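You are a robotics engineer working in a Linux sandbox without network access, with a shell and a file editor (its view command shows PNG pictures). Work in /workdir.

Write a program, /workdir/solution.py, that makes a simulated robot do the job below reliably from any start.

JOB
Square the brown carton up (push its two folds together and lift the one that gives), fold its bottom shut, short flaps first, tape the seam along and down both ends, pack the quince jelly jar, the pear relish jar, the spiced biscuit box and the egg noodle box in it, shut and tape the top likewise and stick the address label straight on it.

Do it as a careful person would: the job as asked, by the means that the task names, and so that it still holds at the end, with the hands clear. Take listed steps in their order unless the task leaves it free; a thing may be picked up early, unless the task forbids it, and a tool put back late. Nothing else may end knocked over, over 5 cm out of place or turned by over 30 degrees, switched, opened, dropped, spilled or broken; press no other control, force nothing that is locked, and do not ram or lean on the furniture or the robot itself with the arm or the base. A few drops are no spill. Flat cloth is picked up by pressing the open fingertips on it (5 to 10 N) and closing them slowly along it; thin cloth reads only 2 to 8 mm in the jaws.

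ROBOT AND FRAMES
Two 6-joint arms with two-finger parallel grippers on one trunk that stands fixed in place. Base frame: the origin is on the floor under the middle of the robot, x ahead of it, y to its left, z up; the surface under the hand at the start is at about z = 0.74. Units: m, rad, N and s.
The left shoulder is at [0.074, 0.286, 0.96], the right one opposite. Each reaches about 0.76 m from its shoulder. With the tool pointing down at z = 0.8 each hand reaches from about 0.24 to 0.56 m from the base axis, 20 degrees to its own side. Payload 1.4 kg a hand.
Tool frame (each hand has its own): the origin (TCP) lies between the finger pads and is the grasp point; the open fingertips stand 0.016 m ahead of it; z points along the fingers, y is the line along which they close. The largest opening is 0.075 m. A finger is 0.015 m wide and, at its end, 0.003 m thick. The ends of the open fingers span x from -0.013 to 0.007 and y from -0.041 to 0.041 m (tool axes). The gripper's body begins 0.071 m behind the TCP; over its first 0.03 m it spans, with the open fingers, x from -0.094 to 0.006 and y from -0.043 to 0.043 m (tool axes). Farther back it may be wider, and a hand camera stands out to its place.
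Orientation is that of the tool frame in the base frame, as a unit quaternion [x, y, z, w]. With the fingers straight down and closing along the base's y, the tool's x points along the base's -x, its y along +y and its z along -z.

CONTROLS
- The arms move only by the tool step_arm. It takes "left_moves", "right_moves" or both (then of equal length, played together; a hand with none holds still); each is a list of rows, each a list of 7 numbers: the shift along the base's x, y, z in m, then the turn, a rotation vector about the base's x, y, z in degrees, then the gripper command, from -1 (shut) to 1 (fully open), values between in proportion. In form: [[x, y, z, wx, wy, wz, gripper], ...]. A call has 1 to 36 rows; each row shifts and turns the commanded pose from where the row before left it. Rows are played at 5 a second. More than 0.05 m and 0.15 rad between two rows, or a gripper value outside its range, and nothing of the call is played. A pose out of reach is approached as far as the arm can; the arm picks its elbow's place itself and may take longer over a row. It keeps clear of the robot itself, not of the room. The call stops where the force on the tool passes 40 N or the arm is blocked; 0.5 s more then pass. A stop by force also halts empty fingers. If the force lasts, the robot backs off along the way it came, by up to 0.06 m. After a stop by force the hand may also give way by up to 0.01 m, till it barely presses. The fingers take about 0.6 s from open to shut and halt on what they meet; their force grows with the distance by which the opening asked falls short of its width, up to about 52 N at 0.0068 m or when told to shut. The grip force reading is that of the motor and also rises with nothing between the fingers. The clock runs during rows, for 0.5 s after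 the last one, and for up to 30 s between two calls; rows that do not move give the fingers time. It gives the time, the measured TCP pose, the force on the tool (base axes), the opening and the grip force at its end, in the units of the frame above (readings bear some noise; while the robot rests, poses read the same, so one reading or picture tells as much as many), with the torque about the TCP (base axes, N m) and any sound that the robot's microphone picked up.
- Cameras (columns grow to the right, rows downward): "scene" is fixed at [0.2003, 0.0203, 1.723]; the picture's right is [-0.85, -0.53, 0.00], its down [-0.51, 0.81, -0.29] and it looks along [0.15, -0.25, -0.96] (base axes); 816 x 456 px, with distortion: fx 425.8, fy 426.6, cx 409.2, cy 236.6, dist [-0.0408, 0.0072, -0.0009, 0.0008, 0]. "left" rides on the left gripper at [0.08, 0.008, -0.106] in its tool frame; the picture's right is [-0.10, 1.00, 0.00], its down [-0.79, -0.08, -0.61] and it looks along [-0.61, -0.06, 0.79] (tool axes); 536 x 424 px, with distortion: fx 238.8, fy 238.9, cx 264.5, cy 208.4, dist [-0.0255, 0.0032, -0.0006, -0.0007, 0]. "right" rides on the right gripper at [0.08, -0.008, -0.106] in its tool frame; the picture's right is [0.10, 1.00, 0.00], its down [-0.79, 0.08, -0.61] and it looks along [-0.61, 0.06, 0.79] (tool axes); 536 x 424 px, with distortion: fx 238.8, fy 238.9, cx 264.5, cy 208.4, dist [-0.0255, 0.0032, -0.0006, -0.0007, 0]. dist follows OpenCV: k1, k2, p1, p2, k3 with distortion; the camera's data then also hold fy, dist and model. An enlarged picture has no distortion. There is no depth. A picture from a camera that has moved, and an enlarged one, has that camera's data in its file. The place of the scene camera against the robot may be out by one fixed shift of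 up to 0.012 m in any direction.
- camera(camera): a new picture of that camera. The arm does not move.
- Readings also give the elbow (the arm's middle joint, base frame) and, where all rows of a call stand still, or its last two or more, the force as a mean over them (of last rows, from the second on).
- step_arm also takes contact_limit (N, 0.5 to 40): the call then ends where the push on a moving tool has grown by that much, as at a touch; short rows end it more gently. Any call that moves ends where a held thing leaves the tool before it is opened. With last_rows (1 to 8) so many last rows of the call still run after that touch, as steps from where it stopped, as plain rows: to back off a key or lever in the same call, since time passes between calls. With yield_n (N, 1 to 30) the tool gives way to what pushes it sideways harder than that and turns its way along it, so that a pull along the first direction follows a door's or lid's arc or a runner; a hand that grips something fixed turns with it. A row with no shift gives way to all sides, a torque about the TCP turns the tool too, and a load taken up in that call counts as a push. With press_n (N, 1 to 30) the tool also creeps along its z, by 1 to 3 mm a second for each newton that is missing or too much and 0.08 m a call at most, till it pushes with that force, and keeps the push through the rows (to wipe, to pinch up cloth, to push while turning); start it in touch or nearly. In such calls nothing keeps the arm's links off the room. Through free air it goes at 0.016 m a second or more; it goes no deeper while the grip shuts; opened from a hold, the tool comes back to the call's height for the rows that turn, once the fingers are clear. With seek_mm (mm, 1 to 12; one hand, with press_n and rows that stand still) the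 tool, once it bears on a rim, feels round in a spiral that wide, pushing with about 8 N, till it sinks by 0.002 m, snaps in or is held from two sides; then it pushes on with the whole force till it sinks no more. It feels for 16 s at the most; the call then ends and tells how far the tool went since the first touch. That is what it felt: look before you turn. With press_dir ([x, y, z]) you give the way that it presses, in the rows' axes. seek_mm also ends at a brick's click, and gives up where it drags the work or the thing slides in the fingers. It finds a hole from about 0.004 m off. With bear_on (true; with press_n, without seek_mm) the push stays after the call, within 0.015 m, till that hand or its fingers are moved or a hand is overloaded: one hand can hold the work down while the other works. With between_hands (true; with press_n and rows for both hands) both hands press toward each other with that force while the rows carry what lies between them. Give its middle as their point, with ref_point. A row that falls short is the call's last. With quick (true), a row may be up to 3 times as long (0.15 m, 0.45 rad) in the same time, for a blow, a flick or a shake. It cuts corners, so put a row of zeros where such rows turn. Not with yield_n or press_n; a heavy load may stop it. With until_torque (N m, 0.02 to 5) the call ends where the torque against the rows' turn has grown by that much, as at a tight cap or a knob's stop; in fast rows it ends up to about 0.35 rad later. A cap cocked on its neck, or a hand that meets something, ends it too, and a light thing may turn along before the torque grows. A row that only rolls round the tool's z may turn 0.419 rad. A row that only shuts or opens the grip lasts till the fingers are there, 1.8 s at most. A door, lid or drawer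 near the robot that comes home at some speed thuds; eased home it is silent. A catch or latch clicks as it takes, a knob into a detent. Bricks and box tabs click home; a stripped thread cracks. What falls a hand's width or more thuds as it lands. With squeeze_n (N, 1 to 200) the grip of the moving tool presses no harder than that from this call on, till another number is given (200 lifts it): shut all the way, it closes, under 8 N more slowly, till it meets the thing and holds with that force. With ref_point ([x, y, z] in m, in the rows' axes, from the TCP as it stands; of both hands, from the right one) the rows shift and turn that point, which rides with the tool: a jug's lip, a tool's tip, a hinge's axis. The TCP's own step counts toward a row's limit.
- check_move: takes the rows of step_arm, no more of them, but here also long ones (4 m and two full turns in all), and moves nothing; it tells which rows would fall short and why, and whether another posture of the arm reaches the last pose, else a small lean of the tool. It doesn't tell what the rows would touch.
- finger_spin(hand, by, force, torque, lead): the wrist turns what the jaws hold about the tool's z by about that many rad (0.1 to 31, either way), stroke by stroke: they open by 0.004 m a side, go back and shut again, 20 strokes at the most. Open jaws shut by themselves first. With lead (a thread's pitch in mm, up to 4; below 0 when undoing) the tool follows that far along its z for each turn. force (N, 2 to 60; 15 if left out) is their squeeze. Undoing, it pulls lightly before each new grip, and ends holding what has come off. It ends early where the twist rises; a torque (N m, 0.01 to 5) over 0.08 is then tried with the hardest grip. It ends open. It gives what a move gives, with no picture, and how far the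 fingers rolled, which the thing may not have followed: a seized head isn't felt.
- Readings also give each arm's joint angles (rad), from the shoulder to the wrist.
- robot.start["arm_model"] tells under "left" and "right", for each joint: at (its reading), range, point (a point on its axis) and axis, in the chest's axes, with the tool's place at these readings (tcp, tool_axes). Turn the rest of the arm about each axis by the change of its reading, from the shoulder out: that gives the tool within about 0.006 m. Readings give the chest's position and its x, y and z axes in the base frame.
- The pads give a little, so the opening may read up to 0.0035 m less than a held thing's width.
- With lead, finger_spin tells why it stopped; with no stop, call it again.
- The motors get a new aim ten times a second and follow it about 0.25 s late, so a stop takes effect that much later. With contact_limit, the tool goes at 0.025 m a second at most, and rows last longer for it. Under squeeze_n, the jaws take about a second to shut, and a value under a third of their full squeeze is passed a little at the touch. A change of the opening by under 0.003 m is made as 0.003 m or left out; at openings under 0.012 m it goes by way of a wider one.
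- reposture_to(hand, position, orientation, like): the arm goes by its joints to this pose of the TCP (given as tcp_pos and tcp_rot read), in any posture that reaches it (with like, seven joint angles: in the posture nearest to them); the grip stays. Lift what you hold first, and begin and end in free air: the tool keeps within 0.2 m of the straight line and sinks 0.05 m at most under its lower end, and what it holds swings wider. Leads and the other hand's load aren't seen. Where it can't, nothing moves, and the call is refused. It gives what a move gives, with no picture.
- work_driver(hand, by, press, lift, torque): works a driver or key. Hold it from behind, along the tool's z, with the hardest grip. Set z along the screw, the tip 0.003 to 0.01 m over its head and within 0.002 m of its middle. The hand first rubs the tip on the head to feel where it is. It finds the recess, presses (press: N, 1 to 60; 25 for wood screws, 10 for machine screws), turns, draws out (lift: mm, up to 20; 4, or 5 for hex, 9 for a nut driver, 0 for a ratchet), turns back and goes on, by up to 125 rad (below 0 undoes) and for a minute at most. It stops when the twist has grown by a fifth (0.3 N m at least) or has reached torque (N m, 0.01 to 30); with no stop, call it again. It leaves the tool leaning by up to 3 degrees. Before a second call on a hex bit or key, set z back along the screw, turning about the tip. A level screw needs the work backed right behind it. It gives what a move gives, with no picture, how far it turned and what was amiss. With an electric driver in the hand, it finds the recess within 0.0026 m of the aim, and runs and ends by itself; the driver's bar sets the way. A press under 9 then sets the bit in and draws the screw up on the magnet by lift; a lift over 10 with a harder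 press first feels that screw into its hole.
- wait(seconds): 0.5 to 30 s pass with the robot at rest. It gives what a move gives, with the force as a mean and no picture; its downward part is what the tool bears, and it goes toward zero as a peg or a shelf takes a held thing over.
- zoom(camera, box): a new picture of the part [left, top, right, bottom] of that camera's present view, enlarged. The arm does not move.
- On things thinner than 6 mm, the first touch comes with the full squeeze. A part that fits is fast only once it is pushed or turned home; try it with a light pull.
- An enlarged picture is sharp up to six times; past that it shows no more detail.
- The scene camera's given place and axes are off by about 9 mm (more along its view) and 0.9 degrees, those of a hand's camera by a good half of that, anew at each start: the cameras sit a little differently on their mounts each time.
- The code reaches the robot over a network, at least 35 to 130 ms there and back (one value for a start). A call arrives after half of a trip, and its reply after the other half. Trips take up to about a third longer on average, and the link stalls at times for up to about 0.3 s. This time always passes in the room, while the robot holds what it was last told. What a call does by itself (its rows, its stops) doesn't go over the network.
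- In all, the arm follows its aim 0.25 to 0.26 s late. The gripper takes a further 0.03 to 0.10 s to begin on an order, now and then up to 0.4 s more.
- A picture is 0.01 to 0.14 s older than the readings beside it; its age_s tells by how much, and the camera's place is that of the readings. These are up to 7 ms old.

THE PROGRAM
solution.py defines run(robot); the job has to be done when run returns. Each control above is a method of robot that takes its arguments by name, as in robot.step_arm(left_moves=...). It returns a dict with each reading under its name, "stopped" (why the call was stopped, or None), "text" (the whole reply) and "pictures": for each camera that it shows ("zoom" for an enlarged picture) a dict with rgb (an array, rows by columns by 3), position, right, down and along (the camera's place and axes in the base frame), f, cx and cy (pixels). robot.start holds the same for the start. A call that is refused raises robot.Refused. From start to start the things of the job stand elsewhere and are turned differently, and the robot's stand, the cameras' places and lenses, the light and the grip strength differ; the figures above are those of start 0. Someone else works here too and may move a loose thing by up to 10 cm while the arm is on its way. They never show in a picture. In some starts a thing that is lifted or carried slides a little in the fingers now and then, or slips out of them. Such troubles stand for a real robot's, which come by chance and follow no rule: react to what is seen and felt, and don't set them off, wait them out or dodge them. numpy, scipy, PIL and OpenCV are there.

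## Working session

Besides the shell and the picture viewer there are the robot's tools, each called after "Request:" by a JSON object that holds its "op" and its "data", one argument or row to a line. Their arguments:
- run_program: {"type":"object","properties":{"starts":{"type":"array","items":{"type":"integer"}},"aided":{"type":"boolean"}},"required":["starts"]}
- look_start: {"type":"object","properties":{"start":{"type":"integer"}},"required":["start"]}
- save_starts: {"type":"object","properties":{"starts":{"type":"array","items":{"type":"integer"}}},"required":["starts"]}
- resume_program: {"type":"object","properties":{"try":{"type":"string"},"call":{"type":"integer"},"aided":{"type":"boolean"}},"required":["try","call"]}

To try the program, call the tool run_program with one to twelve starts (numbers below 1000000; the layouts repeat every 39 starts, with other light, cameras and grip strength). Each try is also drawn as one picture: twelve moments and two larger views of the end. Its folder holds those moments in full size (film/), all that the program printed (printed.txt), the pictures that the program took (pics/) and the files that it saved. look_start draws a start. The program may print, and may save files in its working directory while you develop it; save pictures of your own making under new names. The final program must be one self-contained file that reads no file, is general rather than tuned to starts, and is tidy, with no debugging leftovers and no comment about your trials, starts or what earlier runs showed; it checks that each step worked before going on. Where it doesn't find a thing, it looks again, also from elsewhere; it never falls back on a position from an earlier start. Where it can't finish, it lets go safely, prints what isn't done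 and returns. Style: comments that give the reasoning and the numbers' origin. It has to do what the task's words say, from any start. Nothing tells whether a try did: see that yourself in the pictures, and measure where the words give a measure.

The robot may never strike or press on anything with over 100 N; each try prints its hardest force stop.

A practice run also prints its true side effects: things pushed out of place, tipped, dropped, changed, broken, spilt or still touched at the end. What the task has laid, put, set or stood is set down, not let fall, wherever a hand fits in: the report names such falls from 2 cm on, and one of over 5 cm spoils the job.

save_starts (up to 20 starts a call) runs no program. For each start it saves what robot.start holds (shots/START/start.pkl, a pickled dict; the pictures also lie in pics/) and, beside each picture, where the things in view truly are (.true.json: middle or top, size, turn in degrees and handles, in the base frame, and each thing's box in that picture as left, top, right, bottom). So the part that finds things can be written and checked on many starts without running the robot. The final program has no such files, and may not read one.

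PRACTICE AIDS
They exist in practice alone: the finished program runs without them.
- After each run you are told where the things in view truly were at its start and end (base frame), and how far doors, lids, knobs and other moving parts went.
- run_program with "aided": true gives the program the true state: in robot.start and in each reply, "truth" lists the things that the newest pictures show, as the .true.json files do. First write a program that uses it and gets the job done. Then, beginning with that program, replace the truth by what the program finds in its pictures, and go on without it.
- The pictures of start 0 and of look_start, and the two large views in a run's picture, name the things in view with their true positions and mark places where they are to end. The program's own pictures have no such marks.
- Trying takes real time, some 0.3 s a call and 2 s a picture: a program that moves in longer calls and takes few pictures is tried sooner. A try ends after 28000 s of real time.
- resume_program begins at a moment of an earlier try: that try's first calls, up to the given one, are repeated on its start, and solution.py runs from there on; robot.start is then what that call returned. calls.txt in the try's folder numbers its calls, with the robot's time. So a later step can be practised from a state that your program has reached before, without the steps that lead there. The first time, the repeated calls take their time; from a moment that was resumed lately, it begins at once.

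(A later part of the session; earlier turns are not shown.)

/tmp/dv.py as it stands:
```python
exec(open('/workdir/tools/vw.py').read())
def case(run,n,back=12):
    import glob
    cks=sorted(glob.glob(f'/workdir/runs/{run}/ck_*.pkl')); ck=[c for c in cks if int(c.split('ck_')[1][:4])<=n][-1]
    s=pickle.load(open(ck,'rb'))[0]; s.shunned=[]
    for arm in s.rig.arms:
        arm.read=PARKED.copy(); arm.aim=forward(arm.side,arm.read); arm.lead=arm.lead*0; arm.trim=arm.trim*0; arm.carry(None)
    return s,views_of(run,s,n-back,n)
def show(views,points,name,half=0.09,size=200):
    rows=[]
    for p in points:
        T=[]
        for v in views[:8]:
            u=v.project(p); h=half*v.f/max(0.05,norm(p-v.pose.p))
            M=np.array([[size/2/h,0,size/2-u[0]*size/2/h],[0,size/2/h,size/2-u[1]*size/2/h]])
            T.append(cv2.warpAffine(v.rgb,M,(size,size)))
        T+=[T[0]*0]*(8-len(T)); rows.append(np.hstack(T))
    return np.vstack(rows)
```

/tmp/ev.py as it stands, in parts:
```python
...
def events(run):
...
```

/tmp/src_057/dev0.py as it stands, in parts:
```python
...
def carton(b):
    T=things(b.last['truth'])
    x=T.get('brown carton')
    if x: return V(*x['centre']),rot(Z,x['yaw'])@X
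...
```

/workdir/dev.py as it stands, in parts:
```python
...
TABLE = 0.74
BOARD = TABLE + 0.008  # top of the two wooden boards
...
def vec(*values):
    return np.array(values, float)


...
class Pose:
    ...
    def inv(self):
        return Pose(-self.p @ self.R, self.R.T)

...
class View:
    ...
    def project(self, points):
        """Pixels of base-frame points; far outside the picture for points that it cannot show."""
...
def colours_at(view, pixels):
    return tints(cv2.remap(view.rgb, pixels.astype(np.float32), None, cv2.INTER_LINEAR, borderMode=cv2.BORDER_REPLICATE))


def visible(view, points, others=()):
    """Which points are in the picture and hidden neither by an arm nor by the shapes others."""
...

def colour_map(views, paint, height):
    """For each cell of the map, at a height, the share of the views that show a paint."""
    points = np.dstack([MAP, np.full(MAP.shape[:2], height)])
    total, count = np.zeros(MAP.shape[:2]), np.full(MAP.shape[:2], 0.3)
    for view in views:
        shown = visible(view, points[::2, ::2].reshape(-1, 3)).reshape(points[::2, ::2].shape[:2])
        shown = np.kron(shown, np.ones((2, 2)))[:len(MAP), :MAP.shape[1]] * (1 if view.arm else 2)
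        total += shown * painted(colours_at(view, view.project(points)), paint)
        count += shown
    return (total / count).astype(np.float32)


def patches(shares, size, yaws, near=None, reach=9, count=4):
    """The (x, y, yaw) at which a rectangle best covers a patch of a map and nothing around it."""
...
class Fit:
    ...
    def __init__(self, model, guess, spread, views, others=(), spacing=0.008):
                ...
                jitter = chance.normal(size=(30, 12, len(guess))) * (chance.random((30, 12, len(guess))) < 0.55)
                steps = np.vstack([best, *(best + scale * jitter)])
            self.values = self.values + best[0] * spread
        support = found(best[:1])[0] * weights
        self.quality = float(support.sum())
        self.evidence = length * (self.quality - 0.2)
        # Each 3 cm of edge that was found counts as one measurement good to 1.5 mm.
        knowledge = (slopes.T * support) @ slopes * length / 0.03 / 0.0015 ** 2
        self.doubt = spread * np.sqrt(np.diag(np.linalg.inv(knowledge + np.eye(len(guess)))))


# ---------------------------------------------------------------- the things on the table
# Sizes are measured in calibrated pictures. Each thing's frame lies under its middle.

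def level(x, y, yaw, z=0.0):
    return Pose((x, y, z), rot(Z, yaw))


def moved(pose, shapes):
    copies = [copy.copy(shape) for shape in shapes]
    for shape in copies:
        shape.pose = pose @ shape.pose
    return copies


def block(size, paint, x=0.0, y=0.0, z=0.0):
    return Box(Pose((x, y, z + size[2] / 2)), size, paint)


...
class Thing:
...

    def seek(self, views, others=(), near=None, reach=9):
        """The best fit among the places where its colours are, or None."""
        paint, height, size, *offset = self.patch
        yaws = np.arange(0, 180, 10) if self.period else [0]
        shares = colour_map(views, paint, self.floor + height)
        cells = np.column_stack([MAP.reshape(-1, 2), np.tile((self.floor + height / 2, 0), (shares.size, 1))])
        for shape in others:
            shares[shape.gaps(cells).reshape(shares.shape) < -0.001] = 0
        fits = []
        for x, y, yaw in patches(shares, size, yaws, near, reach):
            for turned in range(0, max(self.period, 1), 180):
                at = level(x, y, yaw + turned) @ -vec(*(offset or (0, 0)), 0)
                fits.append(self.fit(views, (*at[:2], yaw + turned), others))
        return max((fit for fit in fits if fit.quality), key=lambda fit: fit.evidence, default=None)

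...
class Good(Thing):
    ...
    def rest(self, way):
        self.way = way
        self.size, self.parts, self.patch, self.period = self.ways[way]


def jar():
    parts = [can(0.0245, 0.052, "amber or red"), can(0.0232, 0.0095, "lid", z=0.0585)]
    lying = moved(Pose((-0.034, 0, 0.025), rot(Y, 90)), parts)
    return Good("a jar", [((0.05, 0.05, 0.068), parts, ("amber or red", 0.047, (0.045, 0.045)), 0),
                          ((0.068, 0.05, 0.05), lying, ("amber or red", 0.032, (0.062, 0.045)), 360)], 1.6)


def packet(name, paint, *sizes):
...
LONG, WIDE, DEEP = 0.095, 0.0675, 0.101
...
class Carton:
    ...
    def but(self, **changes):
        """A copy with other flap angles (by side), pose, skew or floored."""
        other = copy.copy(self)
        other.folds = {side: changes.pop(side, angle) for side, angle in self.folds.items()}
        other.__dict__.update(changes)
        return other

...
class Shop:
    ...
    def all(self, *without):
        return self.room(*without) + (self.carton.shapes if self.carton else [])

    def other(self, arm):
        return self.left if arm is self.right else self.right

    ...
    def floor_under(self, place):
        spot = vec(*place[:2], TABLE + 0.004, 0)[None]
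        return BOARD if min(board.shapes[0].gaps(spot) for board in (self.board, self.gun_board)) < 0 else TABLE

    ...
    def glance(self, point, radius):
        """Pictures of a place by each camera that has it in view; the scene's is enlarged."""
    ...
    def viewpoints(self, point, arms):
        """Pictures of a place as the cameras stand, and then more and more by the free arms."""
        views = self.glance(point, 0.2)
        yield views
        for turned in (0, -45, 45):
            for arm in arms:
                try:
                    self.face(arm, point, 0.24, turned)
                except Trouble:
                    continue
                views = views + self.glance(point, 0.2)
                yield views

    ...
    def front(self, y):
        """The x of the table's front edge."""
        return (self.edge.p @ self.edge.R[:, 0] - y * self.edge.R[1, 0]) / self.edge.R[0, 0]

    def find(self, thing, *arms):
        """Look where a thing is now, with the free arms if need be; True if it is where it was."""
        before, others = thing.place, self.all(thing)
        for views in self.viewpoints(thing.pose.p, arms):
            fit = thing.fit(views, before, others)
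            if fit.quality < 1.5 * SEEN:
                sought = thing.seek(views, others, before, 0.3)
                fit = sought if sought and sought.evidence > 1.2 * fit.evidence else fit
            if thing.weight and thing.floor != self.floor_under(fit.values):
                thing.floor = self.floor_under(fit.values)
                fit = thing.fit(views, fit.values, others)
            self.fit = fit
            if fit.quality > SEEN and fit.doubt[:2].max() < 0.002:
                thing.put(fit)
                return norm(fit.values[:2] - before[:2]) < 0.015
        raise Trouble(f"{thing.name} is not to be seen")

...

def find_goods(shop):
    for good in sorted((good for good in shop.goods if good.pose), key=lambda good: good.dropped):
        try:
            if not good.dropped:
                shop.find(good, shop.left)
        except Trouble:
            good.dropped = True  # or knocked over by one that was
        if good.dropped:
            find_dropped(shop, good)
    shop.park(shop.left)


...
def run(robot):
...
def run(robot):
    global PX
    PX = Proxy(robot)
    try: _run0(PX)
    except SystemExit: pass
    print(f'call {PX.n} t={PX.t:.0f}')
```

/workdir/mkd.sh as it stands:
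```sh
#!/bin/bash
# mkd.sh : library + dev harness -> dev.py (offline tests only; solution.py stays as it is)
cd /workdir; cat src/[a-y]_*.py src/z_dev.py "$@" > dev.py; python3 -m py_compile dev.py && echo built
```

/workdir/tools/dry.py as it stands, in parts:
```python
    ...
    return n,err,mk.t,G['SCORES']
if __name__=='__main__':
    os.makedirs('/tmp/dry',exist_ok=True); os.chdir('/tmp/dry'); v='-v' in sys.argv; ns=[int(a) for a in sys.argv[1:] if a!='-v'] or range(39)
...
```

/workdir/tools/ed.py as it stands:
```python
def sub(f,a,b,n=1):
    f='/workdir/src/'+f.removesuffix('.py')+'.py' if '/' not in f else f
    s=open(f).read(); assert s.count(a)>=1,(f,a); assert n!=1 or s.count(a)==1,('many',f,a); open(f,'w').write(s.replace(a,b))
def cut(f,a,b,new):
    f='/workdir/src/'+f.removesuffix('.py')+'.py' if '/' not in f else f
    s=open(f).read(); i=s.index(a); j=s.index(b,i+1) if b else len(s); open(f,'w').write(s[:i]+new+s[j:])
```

View /workdir/view/m.png

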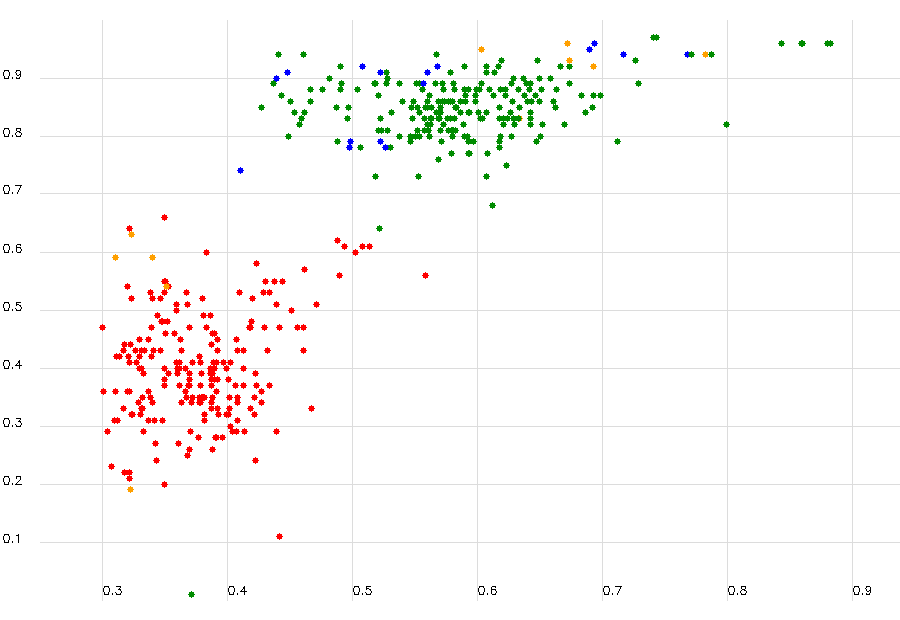

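```bash
cd /workdir && python3 - <<'E'
exec(open('/workdir/tools/ed.py').read())
sub('e_sight','''def colour_map(views, paint, height):
    """For each cell of the map, at a height, the share of the views that show a paint."""''','''def colour_map(views, paint, height, others=()):
    """For each cell of the map, at a height, the share of the views that show a paint, unless the shapes others hide it."""''')
sub('e_sight','visible(view, points[::2, ::2].reshape(-1, 3))','visible(view, points[::2, ::2].reshape(-1, 3), others)')
sub('e_sight','''        self.doubt = spread * np.sqrt(np.diag(np.linalg.inv(knowledge + np.eye(len(guess)))))
''','''        self.doubt = spread * np.sqrt(np.diag(np.linalg.inv(knowledge + np.eye(len(guess)))))

    def contrast(self):
        """How surely (0 to 1) the colours 5 mm inside the outline differ from those outside; across wood grain they do not."""
        sure, weights = [], []
        for o in self.outlines:
            pixels = o.view.project(o.points + o.side * vec(-0.007, -0.005, -0.003, 0.003, 0.005, 0.007)[:, None, None])
            inner, outer = colours_at(o.view, pixels).reshape(2, 3, -1, 3).mean(1)
            change = (inner - outer) ** 2 @ (3, 3, 0.5)
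            sure.append(change / (change + 0.15))
            weights.append(o.weights * o.rim + 1e-9)
        return np.average(np.concatenate(sure), weights=np.concatenate(weights))
''')
E
sed -n '/def viewpoints/,/def survey/p' src/g_shop.py | head -3; grep -n "\.seek(\|\.fit(\|colour_map(\|patches(" src/[a-m]*.py; sed -n '/^class Box/,/^class Can/p' src/d_space.py | head -70
```

```text
    def viewpoints(self, point, arms):
        """Pictures of a place as the cameras stand, and then more and more by the free arms."""
        views = self.glance(point, 0.2)
src/e_sight.py:67:def colour_map(views, paint, height, others=()):
src/e_sight.py:79:def patches(shares, size, yaws, near=None, reach=9, count=4):
src/f_things.py:61:        shares = colour_map(views, paint, self.floor + height)
src/f_things.py:66:        for x, y, yaw in patches(shares, size, yaws, near, reach):
src/f_things.py:69:                fits.append(self.fit(views, (*at[:2], yaw + turned), others))
src/g_shop.py:192:        table = colour_map(views, "table", TABLE)
src/g_shop.py:195:        line, rise = border(colour_map(views, "card", TABLE) - table, 0.42, self.front(0) + 0.3, self.front(0) + 0.6)
src/g_shop.py:205:            while not (fit := thing.seek(views, self.room(), *near)) or fit.quality < SEEN:
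src/g_shop.py:225:            fit = thing.fit(views, before, others)
src/g_shop.py:227:                sought = thing.seek(views, others, before, 0.3)
src/g_shop.py:231:                fit = thing.fit(views, fit.values, others)
src/k_pack.py:228:        fit = good.seek(views, others, before, 0.5)
class Box:
    """A block, as an obstacle and as a part of what the cameras look for; paint is its colour."""

    def __init__(self, pose, size, paint=None):
        self.pose, self.half, self.paint = pose, np.asarray(size, float) / 2, paint

    def beyond(self, points):
        return np.abs(points) - self.half

    def gaps(self, balls):
        beyond = self.beyond((balls[:, :3] - self.pose.p) @ self.pose.R)
        return np.linalg.norm(np.maximum(beyond, 0), axis=1) + np.minimum(beyond.max(1), 0) - balls[:, 3]

    def corners(self):
        return self.pose @ (self.half * [[x, y, z] for x in (-1, 1) for y in (-1, 1) for z in (-1, 1)])

    def balls(self):
        """Balls that about fill it."""
        radius = max(0.012, self.half.min())
        spans = np.maximum(self.half - radius, 0)
        grid = np.stack(np.meshgrid(*(np.linspace(-s, s, 1 + math.ceil(s / radius) * 2) for s in spans)), -1).reshape(-1, 3)
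        grid = grid[self.beyond(grid)[:, 0] < 1e-4 - min(radius, self.half[0])]
        return np.column_stack([self.pose @ grid, np.full(len(grid), radius)])

    def edges(self, eye, spacing):
        """Points on the edges, as shares of the half sizes, and the edges' directions."""
        points, along = [], []
        for k in range(3):
            count = int(2 * self.half[k] / spacing)
            for a, b in ((1, 1), (1, -1), (-1, 1), (-1, -1)):
                points += [np.roll([(2 * i + 1) / count - 1, a, b], k) for i in range(count)]
                along += [self.pose.R[:, k]] * count
        return np.array(points), np.array(along)

    def spans(self, eye, rays):
        """Where rays enter and leave each pair of faces, and the normals where they enter."""
        sign = np.copysign(1, rays)
        normals = -sign[:, :, None] * np.eye(3)
        return (-sign * self.half - eye) / (rays + 1e-12), (sign * self.half - eye) / (rays + 1e-12), normals

    def cast(self, eye, rays):
        """How far unit rays go till they meet it (9 m if they do not), and its normal there."""
        enter, leave, normals = self.spans(self.pose.inv() @ eye, rays @ self.pose.R)
        depth = enter.max(1)
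        return (np.where((depth < leave.min(1)) & (depth > 0), depth, 9),
                normals[np.arange(len(rays)), enter.argmax(1)] @ self.pose.R.T)


class Can(Box):
```

```bash
cd /workdir && python3 - <<'E'
exec(open('/workdir/tools/ed.py').read())
sub('f_things','''        shares = colour_map(views, paint, self.floor + height)
''','''        shares = colour_map(views, paint, self.floor + height, others if self.weight else ())
''')
sub('f_things','''    def seek(self, views, others=(), near=None, reach=9):
        """The best fit among the places where its colours are, or None."""''','''    def seek(self, views, others=(), near=None, reach=9, count=4):
        """The best fit among so many places where its colours are, or None."""''')
sub('f_things','patches(shares, size, yaws, near, reach):','patches(shares, size, yaws, near, reach, count):')
sub('e_sight','def patches(shares, size, yaws, near=None, reach=9, count=4):','def patches(shares, size, yaws, near, reach, count):')
sub('f_things','''        self.size, self.parts, self.patch, self.period = self.ways[way]
''','''        self.size, self.parts, self.patch, self.period = self.ways[way]

    def fit(self, *args):
        """Wood has a jar's colours and its grain has edges; but its contrast is about 0.4, and a good's 0.8 or more."""
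        fit = super().fit(*args)
        if fit.quality:
            share = min(1, fit.contrast() / 0.8) ** 2
            fit.quality, fit.evidence = share * fit.quality, share * fit.evidence
        return fit
''')
sub('g_shop','''    def other(self, arm):''','''    def around(self, thing):
        """The shapes that may hide a thing, and blocks where it is not to be sought: off the table and in the carton."""
        shapes = self.all(thing, *(good for good in self.goods if good.dropped))
        shapes += moved(self.edge, [block((0.4, 3, 0.05), None, x=-0.2)])
        return shapes + moved(self.carton.pose, [block((2 * LONG, 2 * WIDE, DEEP), None, z=-DEEP)] * self.carton.floored)

    def other(self, arm):''')
sub('g_shop','''    def viewpoints(self, point, arms):
        """Pictures of a place as the cameras stand, and then more and more by the free arms."""
        views = self.glance(point, 0.2)''','''    def viewpoints(self, point, arms, radius=0.2):
        """Pictures of a place as the cameras stand, and then more and more by the free arms."""
        views = self.glance(point, radius)''')
sub('g_shop','views = views + self.glance(point, 0.2)','views = views + self.glance(point, radius)')
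sub('g_shop','before, others = thing.place, self.all(thing)','before, others = thing.place, self.around(thing)')
E
./mkd.sh; cat > /tmp/t4.py <<'E'
exec(open('/tmp/ev.py').read())
import time
runs=sorted(os.path.basename(d) for d in glob.glob('/workdir/runs/059_start*'))
def setup(run,e,E):
    s,views=case(run,e['n'],10)
    see=[x for x in E if x['kind']=='see' and x['n']<=e['n']][-1]; s.carton=s.carton.but(pose=level(*see['p'][:2],see['yaw'],see['p'][2]))
    known=[]
    for x in E:
        if x['kind']=='find' and e['n']-22<x['n']<e['n'] and x['who']=='find_goods' and x['place'][0]>s.front(x['place'][1])+0.02 and x['q']>0.4:
            t=jar() if 'jar' in x['name'] else copy.copy([g for g in s.goods if g.name==x['name']][0])
            if 'jar' in x['name']: t.rest(int(x['place'][2]!=0))
            t.pose=level(*x['place'],s.floor_under(x['place'])); known+=t.shapes
    for g in s.goods: g.dropped=True
    return s,views,s.around(None)+known
def search(s,good,views,others,before):
    found=[]
    for way,good.floor in itertools.product(range(len(good.ways)),(BOARD,TABLE)):
        good.rest(way)
        fit=good.seek(views,others,before,0.5,6)
        if fit and s.floor_under(fit.values)==good.floor: found.append((round(fit.quality+0.03*(way==0),2),way,good.floor,fit))
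    return sorted(found,key=lambda f:-f[0])
def one(run):
    R=[]; E=events(run); L=open(f'/workdir/runs/{run}/printed.txt').read()
    for e in E:
        if e['kind']=='drop':
            s,views,others=setup(run,e,E); t=time.time()
            f=search(s,jar(),views,others,vec(0.38,-0.05,0))
            txt=f"{run[9:]}@{e['n']} {time.time()-t:.0f}s "+' '.join(f'{q}/w{w}/{x.values.round(2)}' for q,w,_,x in f[:3])+'   old: '+re.sub(r'array|[ \[\]]','',e['text'])[:70]
            img=show(views[-4:],[vec(*f[0][3].values[:2],0.77) if f else vec(0.38,-0.05,0.77)],run,half=0.07,size=110)[:,:440]; img=np.ascontiguousarray(img)
            cv2.putText(img,txt.split()[0]+(f' {f[0][0]} w{f[0][1]}' if f else ''),(2,12),0,0.45,(255,255,0),1)
            R.append((txt,img))
    return R
if __name__=='__main__':
    import multiprocessing as mp
    R=sum(mp.get_context('fork').Pool(2).map(one,runs,1),[])
    for t,_ in R: print(t)
    T=[i for _,i in R]; T+=[T[0]*0]*(-len(T)%3); cv2.imwrite('/workdir/view/m.png',np.vstack([np.hstack(T[k:k+3]) for k in range(0,len(T),3)])[...,::-1])
E
time python3 /tmp/t4.py
```

```text
built
16@593 8s 0.11/w0/[ 0.53  0.01 -0.01]   old: (0.55,0,(0.379,-0.349,0.074)),(0.35,1,(0.288,-0.101,91.804))
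19@583 10s 0.45/w1/[  0.32  -0.09 246.23] 0.2/w0/[ 0.31 -0.09 -0.77]   old: (0.36,0,(0.236,-0.005,-0.554)),(0.57,1,(0.325,-0.091,244.757))
19@628 10s 0.23/w0/[ 0.4   0.18 -0.09] 0.17/w0/[ 0.35 -0.07  0.35] 0.13/w1/[ 0.39  0.2  89.33]   old: (0.37,0,(0.234,-0.012,0.108)),(0.34,1,(0.233,-0.311,1.588))
19@810 9s 0.52/w0/[ 0.36 -0.03  1.21] 0.23/w1/[  0.37  -0.04 126.77]   old: (0.33,1,(0.197,-0.156,269.041))
19@1034 8s 0.63/w1/[  0.36  -0.12 311.43] 0.37/w0/[ 0.35 -0.11  0.2 ]   old: (0.38,0,(0.355,-0.107,-1.225)),(0.6,1,(0.361,-0.115,311.367))
19@1126 9s 0.49/w1/[ 0.42 -0.04 48.16] 0.14/w0/[ 0.39 -0.02 -1.19]   old: (0.81,0,(0.347,-0.268,0.081)),(0.49,1,(0.417,-0.037,49.373))
2@550 5s 0.35/w0/[ 0.38 -0.02 -0.4 ] 0.18/w1/[  0.39  -0.03 137.75]   old: (0.44,0,(0.381,-0.022,0.813)),(0.31,1,(0.283,0.089,268.092))
2@655 5s 0.5/w1/[  0.38   0.07 106.31] 0.24/w0/[0.38 0.09 0.02]   old: (0.5,1,(0.377,0.073,105.18))
2@778 2s    old: (0.62,0,(0.385,-0.028,51.323)),(0.43,1,(0.389,-0.032,51.193))
24@602 9s 0.55/w0/[ 0.35 -0.03  1.58]   old: (0.34,0,(0.19,0.097,0.04)),(0.36,1,(0.24,-0.07,267.906))
24@679 8s 0.65/w0/[ 0.35 -0.03 -0.  ] 0.17/w1/[  0.41   0.04 113.43]   old: (0.65,0,(0.431,-0.125,73.225)),(0.31,1,(0.439,-0.131,72.529)),(0.45,2,
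24@728 7s 0.57/w0/[ 0.35 -0.03 -0.02] 0.22/w1/[  0.35  -0.04 299.52]   old: (0.68,0,(0.436,0.001,86.817)),(0.51,1,(0.441,0.,86.365)),(0.42,2,(0.43
24@1060 3s 0.11/w0/[ 0.35 -0.58 -0.55]   old: 
31@598 9s 0.53/w1/[ 0.38  0.08 55.96] 0.19/w0/[ 0.37  0.07 -0.01]   old: (0.54,1,(0.377,0.077,57.377))
31@800 9s 0.47/w1/[ 0.39  0.05 47.16] 0.16/w0/[0.4  0.05 0.33]   old: (0.78,0,(0.359,-0.208,0.441))
35@909 9s 0.5/w0/[ 0.31  0.02 -1.08] 0.12/w1/[  0.31   0.04 110.1 ]   old: (0.54,0,(0.312,0.021,-1.563)),(0.36,1,(0.205,-0.154,271.644))
35@1066 9s 0.47/w1/[ 0.37  0.02 50.1 ] 0.11/w0/[0.64 0.03 0.91]   old: (0.33,0,(0.195,-0.342,-0.004)),(0.33,1,(0.206,-0.201,90.654))
35@1143 10s 0.47/w1/[ 0.38  0.03 53.67] 0.1/w0/[ 0.64  0.03 -0.33]   old: (0.59,0,(0.389,-0.083,11.747)),(0.64,1,(0.394,-0.086,11.399)),(0.42,2,
38@560 10s 0.49/w1/[  0.38   0.01 358.  ] 0.3/w0/[0.37 0.   3.26]   old: (0.41,0,(0.373,-0.314,0.159)),(0.46,1,(0.381,0.006,357.844))
38@614 8s 0.51/w0/[ 0.3  -0.03  0.67] 0.18/w1/[  0.31  -0.03 132.78]   old: (0.43,0,(0.302,-0.514,-0.429))
38@674 10s 0.06/w1/[  0.37  -0.55 125.46]   old: (0.37,0,(0.419,-0.214,0.008))
38@792 7s 0.31/w1/[ 0.31 -0.51 83.15]   old: (0.47,0,(0.338,-0.137,9.876)),(0.65,1,(0.343,-0.148,101.168)),(0.45,2,
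38@1019 7s 0.51/w1/[ 0.39 -0.58  5.62]   old: 
38@1047 6s 0.37/w0/[ 0.3  -0.51  0.01] 0.32/w1/[ 0.3  -0.52 93.77]   old: (0.34,0,(0.192,-0.367,-0.83)),(0.31,1,(0.177,-0.462,344.203))
38@1148 3s 0.28/w0/[ 0.66 -0.37  1.46]   old: (0.36,0,(0.277,-0.566,0.606)),(0.34,0,(0.652,-0.424,-0.)),(0.42,1,(0.1
4@547 9s 0.34/w0/[ 0.27  0.13 -0.25] 0.33/w1/[  0.27   0.12 119.89]   old: (0.4,1,(0.19,0.037,270.457))
4@672 8s 0.23/w1/[ 0.37  0.03 48.58] 0.06/w1/[  0.33  -0.36 149.34]   old: (0.41,1,(0.19,0.005,269.736))
4@738 7s 0.42/w1/[ 0.4   0.01 51.41]   old: (0.71,0,(0.32,-0.028,49.198)),(0.55,1,(0.324,-0.031,51.291))
44@667 9s 0.5/w1/[ 0.57 -0.11 59.54] 0.46/w0/[ 0.57 -0.12 -0.17]   old: (0.71,0,(0.342,-0.199,-0.904)),(0.46,1,(0.564,-0.121,239.123))
45@773 8s 0.61/w0/[ 0.43 -0.09  0.  ] 0.14/w1/[  0.43  -0.09 142.28]   old: (0.65,0,(0.431,-0.086,-1.137))
45@903 10s 0.54/w1/[ 0.56 -0.14 56.56] 0.17/w0/[ 0.56 -0.15  0.37]   old: (0.53,1,(0.563,-0.14,56.059))
50@1144 10s    old: (0.72,0,(0.44,-0.064,102.677)),(0.43,1,(0.442,-0.067,110.116)),(0.43,2
50@1305 6s 0.52/w0/[ 0.4  -0.06 -0.6 ] 0.36/w1/[  0.41  -0.07 307.05]   old: (0.56,0,(0.401,-0.056,0.137)),(0.37,1,(0.406,-0.065,306.61))
real	2m17.011s
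user	4m26.395s
sys	0m2.795s
```

View /workdir/view/m.png

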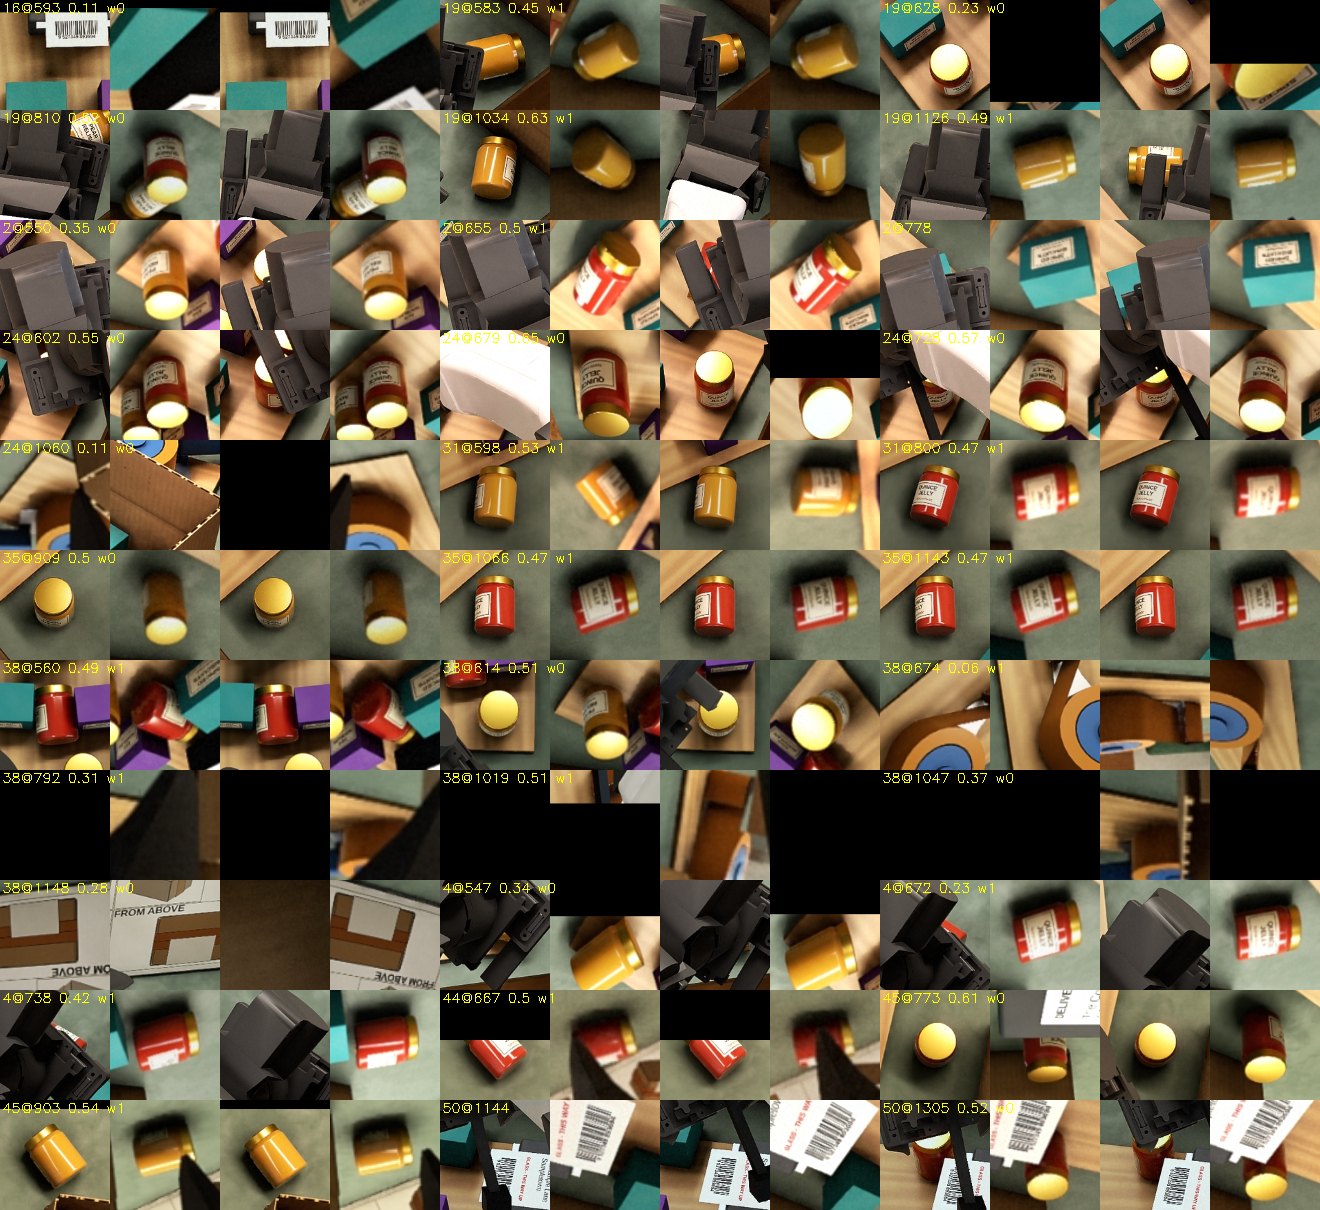

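```bash
cd /workdir; ls -la src; wc -l src/*.py; cat src/k_pack.py
```

```text
total 208
drwxr-xr-x  2 agent agent  4096 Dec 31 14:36 .
drwxr-xr-x 11 agent agent  4096 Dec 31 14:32 ..
-rw-r--r--  1 agent agent  5646 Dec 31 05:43 a_math.py
-rw-r--r--  1 agent agent 13834 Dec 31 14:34 b_rig.py
-rw-r--r--  1 agent agent 10164 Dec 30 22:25 c_calib.py
-rw-r--r--  1 agent agent 10811 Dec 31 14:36 d_space.py
-rw-r--r--  1 agent agent  8142 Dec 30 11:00 dev0.py
-rw-r--r--  1 agent agent  2619 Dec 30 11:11 dev1.py
-rw-r--r--  1 agent agent 12520 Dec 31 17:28 e_sight.py
-rw-r--r--  1 agent agent  9601 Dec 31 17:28 f_things.py
-rw-r--r--  1 agent agent 15540 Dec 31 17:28 g_shop.py
-rw-r--r--  1 agent agent  9211 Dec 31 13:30 h_square.py
-rw-r--r--  1 agent agent 16971 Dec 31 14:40 i_flaps.py
-rw-r--r--  1 agent agent 20376 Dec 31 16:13 j_tape.py
-rw-r--r--  1 agent agent 12662 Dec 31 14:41 k_pack.py
-rw-r--r--  1 agent agent  8911 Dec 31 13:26 l_label.py
-rw-r--r--  1 agent agent  3863 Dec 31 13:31 m_job.py
-rw-r--r--  1 agent agent  8370 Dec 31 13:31 z_dev.py
   178 src/a_math.py
   269 src/b_rig.py
   187 src/c_calib.py
   211 src/d_space.py
   164 src/dev0.py
    58 src/dev1.py
   228 src/e_sight.py
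   216 src/f_things.py
   295 src/g_shop.py
   167 src/h_square.py
   343 src/i_flaps.py
   420 src/j_tape.py
   249 src/k_pack.py
   182 src/l_label.py
    99 src/m_job.py
   183 src/z_dev.py
  3449 total


# ---------------------------------------------------------------- packing
# The hand fits between the flaps only with its jaws closing along the carton's length, near the
# middle, and with the fingers' straight edges toward a long wall. So the goods go in two rows of
# two, each against a long wall, and the carton stands endwise to the right arm, whose wrist can
# then face either wall.

class Slot:
    """How a good is packed: its size along the carton and across it, its place (x, and the side
    of y), the turns of the hand that grip it so, and how far from its middle it is held."""

    def __init__(self, size, x, side, yaws, squeeze, toward=0.0):
        self.width, self.squeeze = size[0], squeeze
        self.frame = Pose((x, side * (WIDE - size[1] / 2 - 0.004), 0.006 - DEEP), rot(Z, -90 * side))
        # Any lower, and the hand's camera would meet a flap. The lean centres the hand's body between the flaps.
        hold = Pose((-toward, 0, 0.058), lean(0, 6))
        self.grips = [Pose(R=rot(Z, yaw)) @ hold for yaw in yaws]
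        self.tool = self.frame @ hold


# Light boxes are spoilt by a hard grip.
SLOTS = [Slot((0.048, 0.075), -0.037, 1, (0, 180), 10, 0.012), Slot((0.06, 0.048), -0.033, -1, (90, 270), 10),
         *(Slot((0.05, 0.055), 0.038, side, range(0, 360, 20), 20) for side in (1, -1))]


def pack_place(shop):
    work = work_place(shop).p
    place = vec(max(0.39, shop.front(work[1]) + 0.095), max(work[1] - 0.06, min(work[1], -0.25)), TABLE)
    return level(*place[:2], bearing(shop.right, place) + 180, TABLE)


def reach_stations(pose, width):
    return [(pose, min(WIDEST, width + 0.026)), (pose @ Pose(-0.055 * Z), WIDEST), (pose + 0.06 * Z, width)]


def packable(shop, good, slot, pose):
    """The score and the grip with which the right hand can take a good from a pose, pointing straight down."""
    return shop.rank(shop.right, [(grip, reach_stations(pose @ grip, slot.width)) for grip in slot.grips], shop.all(good), False)


def free_spot(shop, good):
    """The frame on the table or the parts board that is the clearest of all else, in both hands' reach."""
    spots = np.array([[x, y, BOARD + 0.03, 0.0] for x in np.arange(0.24, 0.5, 0.01) for y in np.arange(-0.2, 0.14, 0.01)])
    on_board = shop.board.shapes[0].beyond(shop.board.pose.inv() @ spots[:, :3])[:, :2].max(1)
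    margins = [0.44 - np.linalg.norm(spots[:, :2] - (0.06, -0.3), axis=1), 0.56 - np.linalg.norm(spots[:, :2] - (0.06, 0.3), axis=1),
               3 * (np.abs(on_board + 0.005) - 0.03), spots[:, 0] - shop.front(0) - 0.04]
    margins += [shape.gaps(spots) - 0.055 for shape in shop.room(good, shop.board, shop.gun_board)]
    margins += [shape.gaps(spots) - 0.09 for shape in shop.carton.shapes]
    best = np.min(margins, 0).argmax()
    return level(*spots[best, :2], good.place[2], BOARD if on_board[best] < 0 else TABLE)


def free_places(shop, good, slot):
    """Poses on the free spot from which a good can be packed."""
    spot = free_spot(shop, good)
    places = [spot @ Pose(R=rot(Z, turned)) for turned in range(-90, 91, 30)]
    scores = [packable(shop, good, slot, place)[0] for place in places]
    return [place for place, score in zip(places, scores) if score >= min(0.8, max(scores) - 0.1)]


def relay(shop, good, slot, least):
    """Bring a good nearer with a leaning hand, as the right one has to point straight down to pack it.
    False if no way of doing so scores more than least."""
    places, size, plans = free_places(shop, good, slot), 2 * good.parts[0].half, []
    for twist, arm in itertools.product((0, 12, -12, 24, -24) if good.period else (0,), shop.rig.arms):
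        options, pose = [], good.pose @ Pose(R=rot(Z, twist))
        for yaw in range(0, 360, 90 if good.period else 15):
            width = size[0] if yaw % 180 else size[1]
            for tilt in (0, 15, 30, 40, 50, -15, -30) if width < 0.065 - 0.0005 * abs(twist) else ():
                grip = Pose((0, 0, good.size[2] - 0.014), lean(yaw, tilt))
                options += [((arm, grip, width, twist, place), reach_stations(pose @ grip, width) + reach_stations(place @ grip, width))
                            for place in places]
        score, key = shop.rank(arm, options, shop.all(good), False)
        plans.append((min(score, 0.8) - 0.02 * len(plans), key))
    score, key = max(plans, key=lambda plan: plan[0])
    SCORES.append(('relay', score)); log('relay', good.name, round(score, 2), key and (key[0].name, key[1].R[:, 2].round(2), key[3]))
    if score <= least:
        return False
    arm, grip, width, twist, place = key
    shop.park(shop.other(arm))
    if pick_up(shop, arm, good, grip, width, slot.squeeze, 0.06, twist):
        set_down(shop, arm, place)
    shop.park(shop.left)
    return True


def right_up(shop, good, slot, least):
    """Give a toppled good a quarter turn upward. Where no hand can, it is first laid down in a better way, even twice.
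    False if no way of doing so scores more than least."""
    (length, width, height), spot, boxes = good.size, free_spot(shop, good), shop.all(good)
    raised = at_point(length / 2 * Z, rot(Y, -90), height / 2 * Z)
    places = [spot @ Pose(R=rot(Z, yaw)) for yaw in range(0, 360, 30)]
    # A box may be raised by either end. As a jar is round, the hand may also lean across it.
    ends, leans = ((0, 180), (0,)) if good.period == 180 else ((0,), (0, 15, -15))
    holds = [(arm, Pose(R=rot(Z, end)),
              Pose((0.004, 0, height / 2), rot(X, across)) @ Pose((0.005 + 0.0002 * abs(across)) * Z, lean(180, tilt, roll)))
             for across in leans for arm in shop.rig.arms for end in ends for tilt in range(-45, 76, 15) for roll in (0, 180)]

    def scores(pose, lying=True):
        return np.minimum(0.9, [shop.rank(arm, [(grip, reach_stations(pose @ (end if lying else raised) @ grip, width))], boxes, False)[0]
                                for arm, end, grip in holds])

    # Tables of places by holds. A way scores as its worst move does, and 0.15 less for each move more.
    now, lying, upright = scores(good.pose), np.array([scores(place) for place in places]), np.array([scores(place, False) for place in places])
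    onward = upright
    for _ in range(2):
        worth = np.minimum(lying, onward.max(0)).max(1) - 0.15
        onward = np.vstack([upright, np.minimum(lying, worth[:, None])])
    ways = np.minimum(now, onward)
    if ways.max() <= least:
        return False
    row, column = np.unravel_index(ways.argmax(), ways.shape)
    (arm, end, grip), place, rises = holds[column], places[row % len(places)], row < len(places)
    log('right_up', good.name, round(ways.max(), 2), rises, arm.name, grip.R[:, 2].round(2))
    shop.park(shop.other(arm))
    if pick_up(shop, arm, good, end @ grip, width, slot.squeeze, 0.06):
        set_down(shop, arm, place @ raised @ end if rises else place)
        if rises:
            good.rest([size[2] for size, *_ in good.ways].index(length))
            good.pose, good.floor = place @ Pose(R=rot(Z, 90 * (good.size[1] != width))), place.p[2]
    shop.park(shop.left)
    return True


def make_room(shop, goods):
    """Draw the carton away from goods that lie close to it, round the right arm's base, so that it stays endwise to that.
    False if there are none, or if it cannot go 2 cm farther off."""
    balls = np.vstack([placed(good.pose, good.balls) for good in goods])

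    def gap(carton):
        return min(wall.gaps(balls).min() for wall in carton.walls)

    def clear(carton):
        floor = carton.walls[-1].balls()
        return (min(shape.gaps(floor).min() for shape in shop.room()) > 0.01
                and carton.pose.p[0] > shop.front(carton.pose.p[1]) + 0.085 and abs(bearing(shop.right, carton.pose.p)) < 25)

    cartons = [shop.carton]
    for step in (-3, 3):
        cartons += itertools.takewhile(clear, (shop.carton.but(pose=shop.carton.pose.turned(rot(Z, step * k), vec(0.06, -0.3, 0)))
                                               for k in range(1, 8)))
    best = max(cartons, key=gap)
    log('ROOM', round(gap(shop.carton), 3), round(gap(best), 3), best.pose.p.round(3))
    if gap(shop.carton) > 0.08 or gap(best) < gap(shop.carton) + 0.02:
        return False
    draw_to(shop, best.pose, bend=False)
    let_go(shop, shop.right)
    shop.see_carton()
    shop.maybe = []
    return True


def put_in(shop, slot, grip):
    """Lower the held good into the carton clear of the flaps, take it to its wall, and set it down there."""
    rig, right = shop.rig, shop.right

    def hand(height, off_wall=0.0, tilt=0.0):
        rim = shop.carton.pose
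        pose = rim @ slot.tool @ Pose(-slid * X) + height * Z + off_wall * (rim.R @ slot.frame.R[:, 0])
        return pose.turned(rot(rim.R[:, 1], tilt), pose.p - 0.03 * Z)

    def sinks(pose):
        """One that stops short has come down on a neighbour."""
        rig.move(right, pose, step=0.008)
        return right.pose.p[2] < pose.p[2] + 0.016

    slid = 0.0
    # High up, the wrist cannot point straight down.
    tilt = shop.choose(right, [(tilt, [(hand(0.18, 0.018, tilt), 0)]) for tilt in (0, 8, 16)])
    shop.go(right, hand(0.18, 0.018, tilt))
    check_load(right)
    shop.see_held(right)
    slid = np.clip((right.hold.p - grip.inv().p)[0] / 2, -0.005, 0.005)
    shop.see_carton(near=2, far=2)
    rig.move(right, hand(0.18, 0.018, tilt), step=0.015)
    for nudge in (0, 0.004, 0.008):
        outward = nudge * shop.carton.pose.R @ unit(np.sign(slot.frame.p) * (1, 1, 0))
        rig.move(right, hand(0.1, 0.012), hand(0.078) + outward, step=0.012)
        rig.settle(right)
        if sinks(hand(0.035) + outward) and sinks(hand(0) + outward):
            break
        shop.note("short")
        rig.move(right, hand(0.085), step=0.012)
        shop.see_carton(near=2, far=2)
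    else:
        raise Trouble(f"{right.load.name} does not go into the carton")
    shop.note("in")
    check_load(right)
    right.carry(None)
    rig.move(right, right.target - 0.002 * Z, rows=3)
    right.grip = right.width
    rig.move(right, right.target, grip=right.width + 0.009, rows=5)
    shop.note("left")
    rig.move(right, hand(0.07), hand(0.135, 0.004), step=0.015)


def pack_next(shop):
    """Pack the good that is easiest to take; its place is then free for those out of reach or toppled."""
    right, waiting = shop.right, [(good, slot) for good, slot in zip(shop.goods, SLOTS) if good.pose]

    def brought(least):
        return any((right_up if good.way else relay)(shop, good, slot, least) for good, slot in waiting)

    for _ in range(8 if waiting else 0):
        waiting.sort(key=lambda each: norm(each[0].pose.p[:2] - (0.06, -0.3)))
        score, grip, good, slot = max(((*packable(shop, good, slot, good.pose), good, slot) for good, slot in waiting if not good.way),
                                      key=lambda option: option[0], default=(0, None, None, None))
        log('direct', good and good.name, round(score, 2))
        if score >= 0.4:
            if pick_up(shop, right, good, grip, slot.width, slot.squeeze, 0.06):
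                return put_in(shop, slot, grip)
        # Brushing a neighbour is the last resort.
        elif not (brought(0.05) or make_room(shop, [good for good, _ in waiting]) or brought(-0.55)):
            break
    if waiting:
        raise Trouble("the goods are not all packed")


def find_dropped(shop, good):
    """Look from all sides where a good has come to rest, and on which face."""
    before, others, found = good.place, shop.all(good), []
    arm = shop.left if before[1] > -0.15 else shop.right
    *_, views = shop.viewpoints(good.pose.p, [arm])
    shop.park(arm)
    for way, good.floor in itertools.product(range(len(good.ways)), (BOARD, TABLE)):
        good.rest(way)
        fit = good.seek(views, others, before, 0.5)
        if fit and fit.quality > SEEN and shop.floor_under(fit.values) == good.floor:
            found.append((fit.quality + 0.03 * (way == 0), way, good.floor, fit))
    log('DROPPED', [(round(f[0], 2), f[1], f[3].values.round(3)) for f in found])
    if not found:
        raise Trouble(f"{good.name} is not to be seen")
    _, way, good.floor, fit = max(found, key=lambda each: each[0])
    good.rest(way)
    good.put(fit)
    good.dropped = False


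def find_goods(shop):
    for good in sorted((good for good in shop.goods if good.pose), key=lambda good: good.dropped):
        try:
            if not good.dropped:
                shop.find(good, shop.left)
        except Trouble:
            good.dropped = True  # or knocked over by one that was
        if good.dropped:
            find_dropped(shop, good)
    shop.park(shop.left)
```

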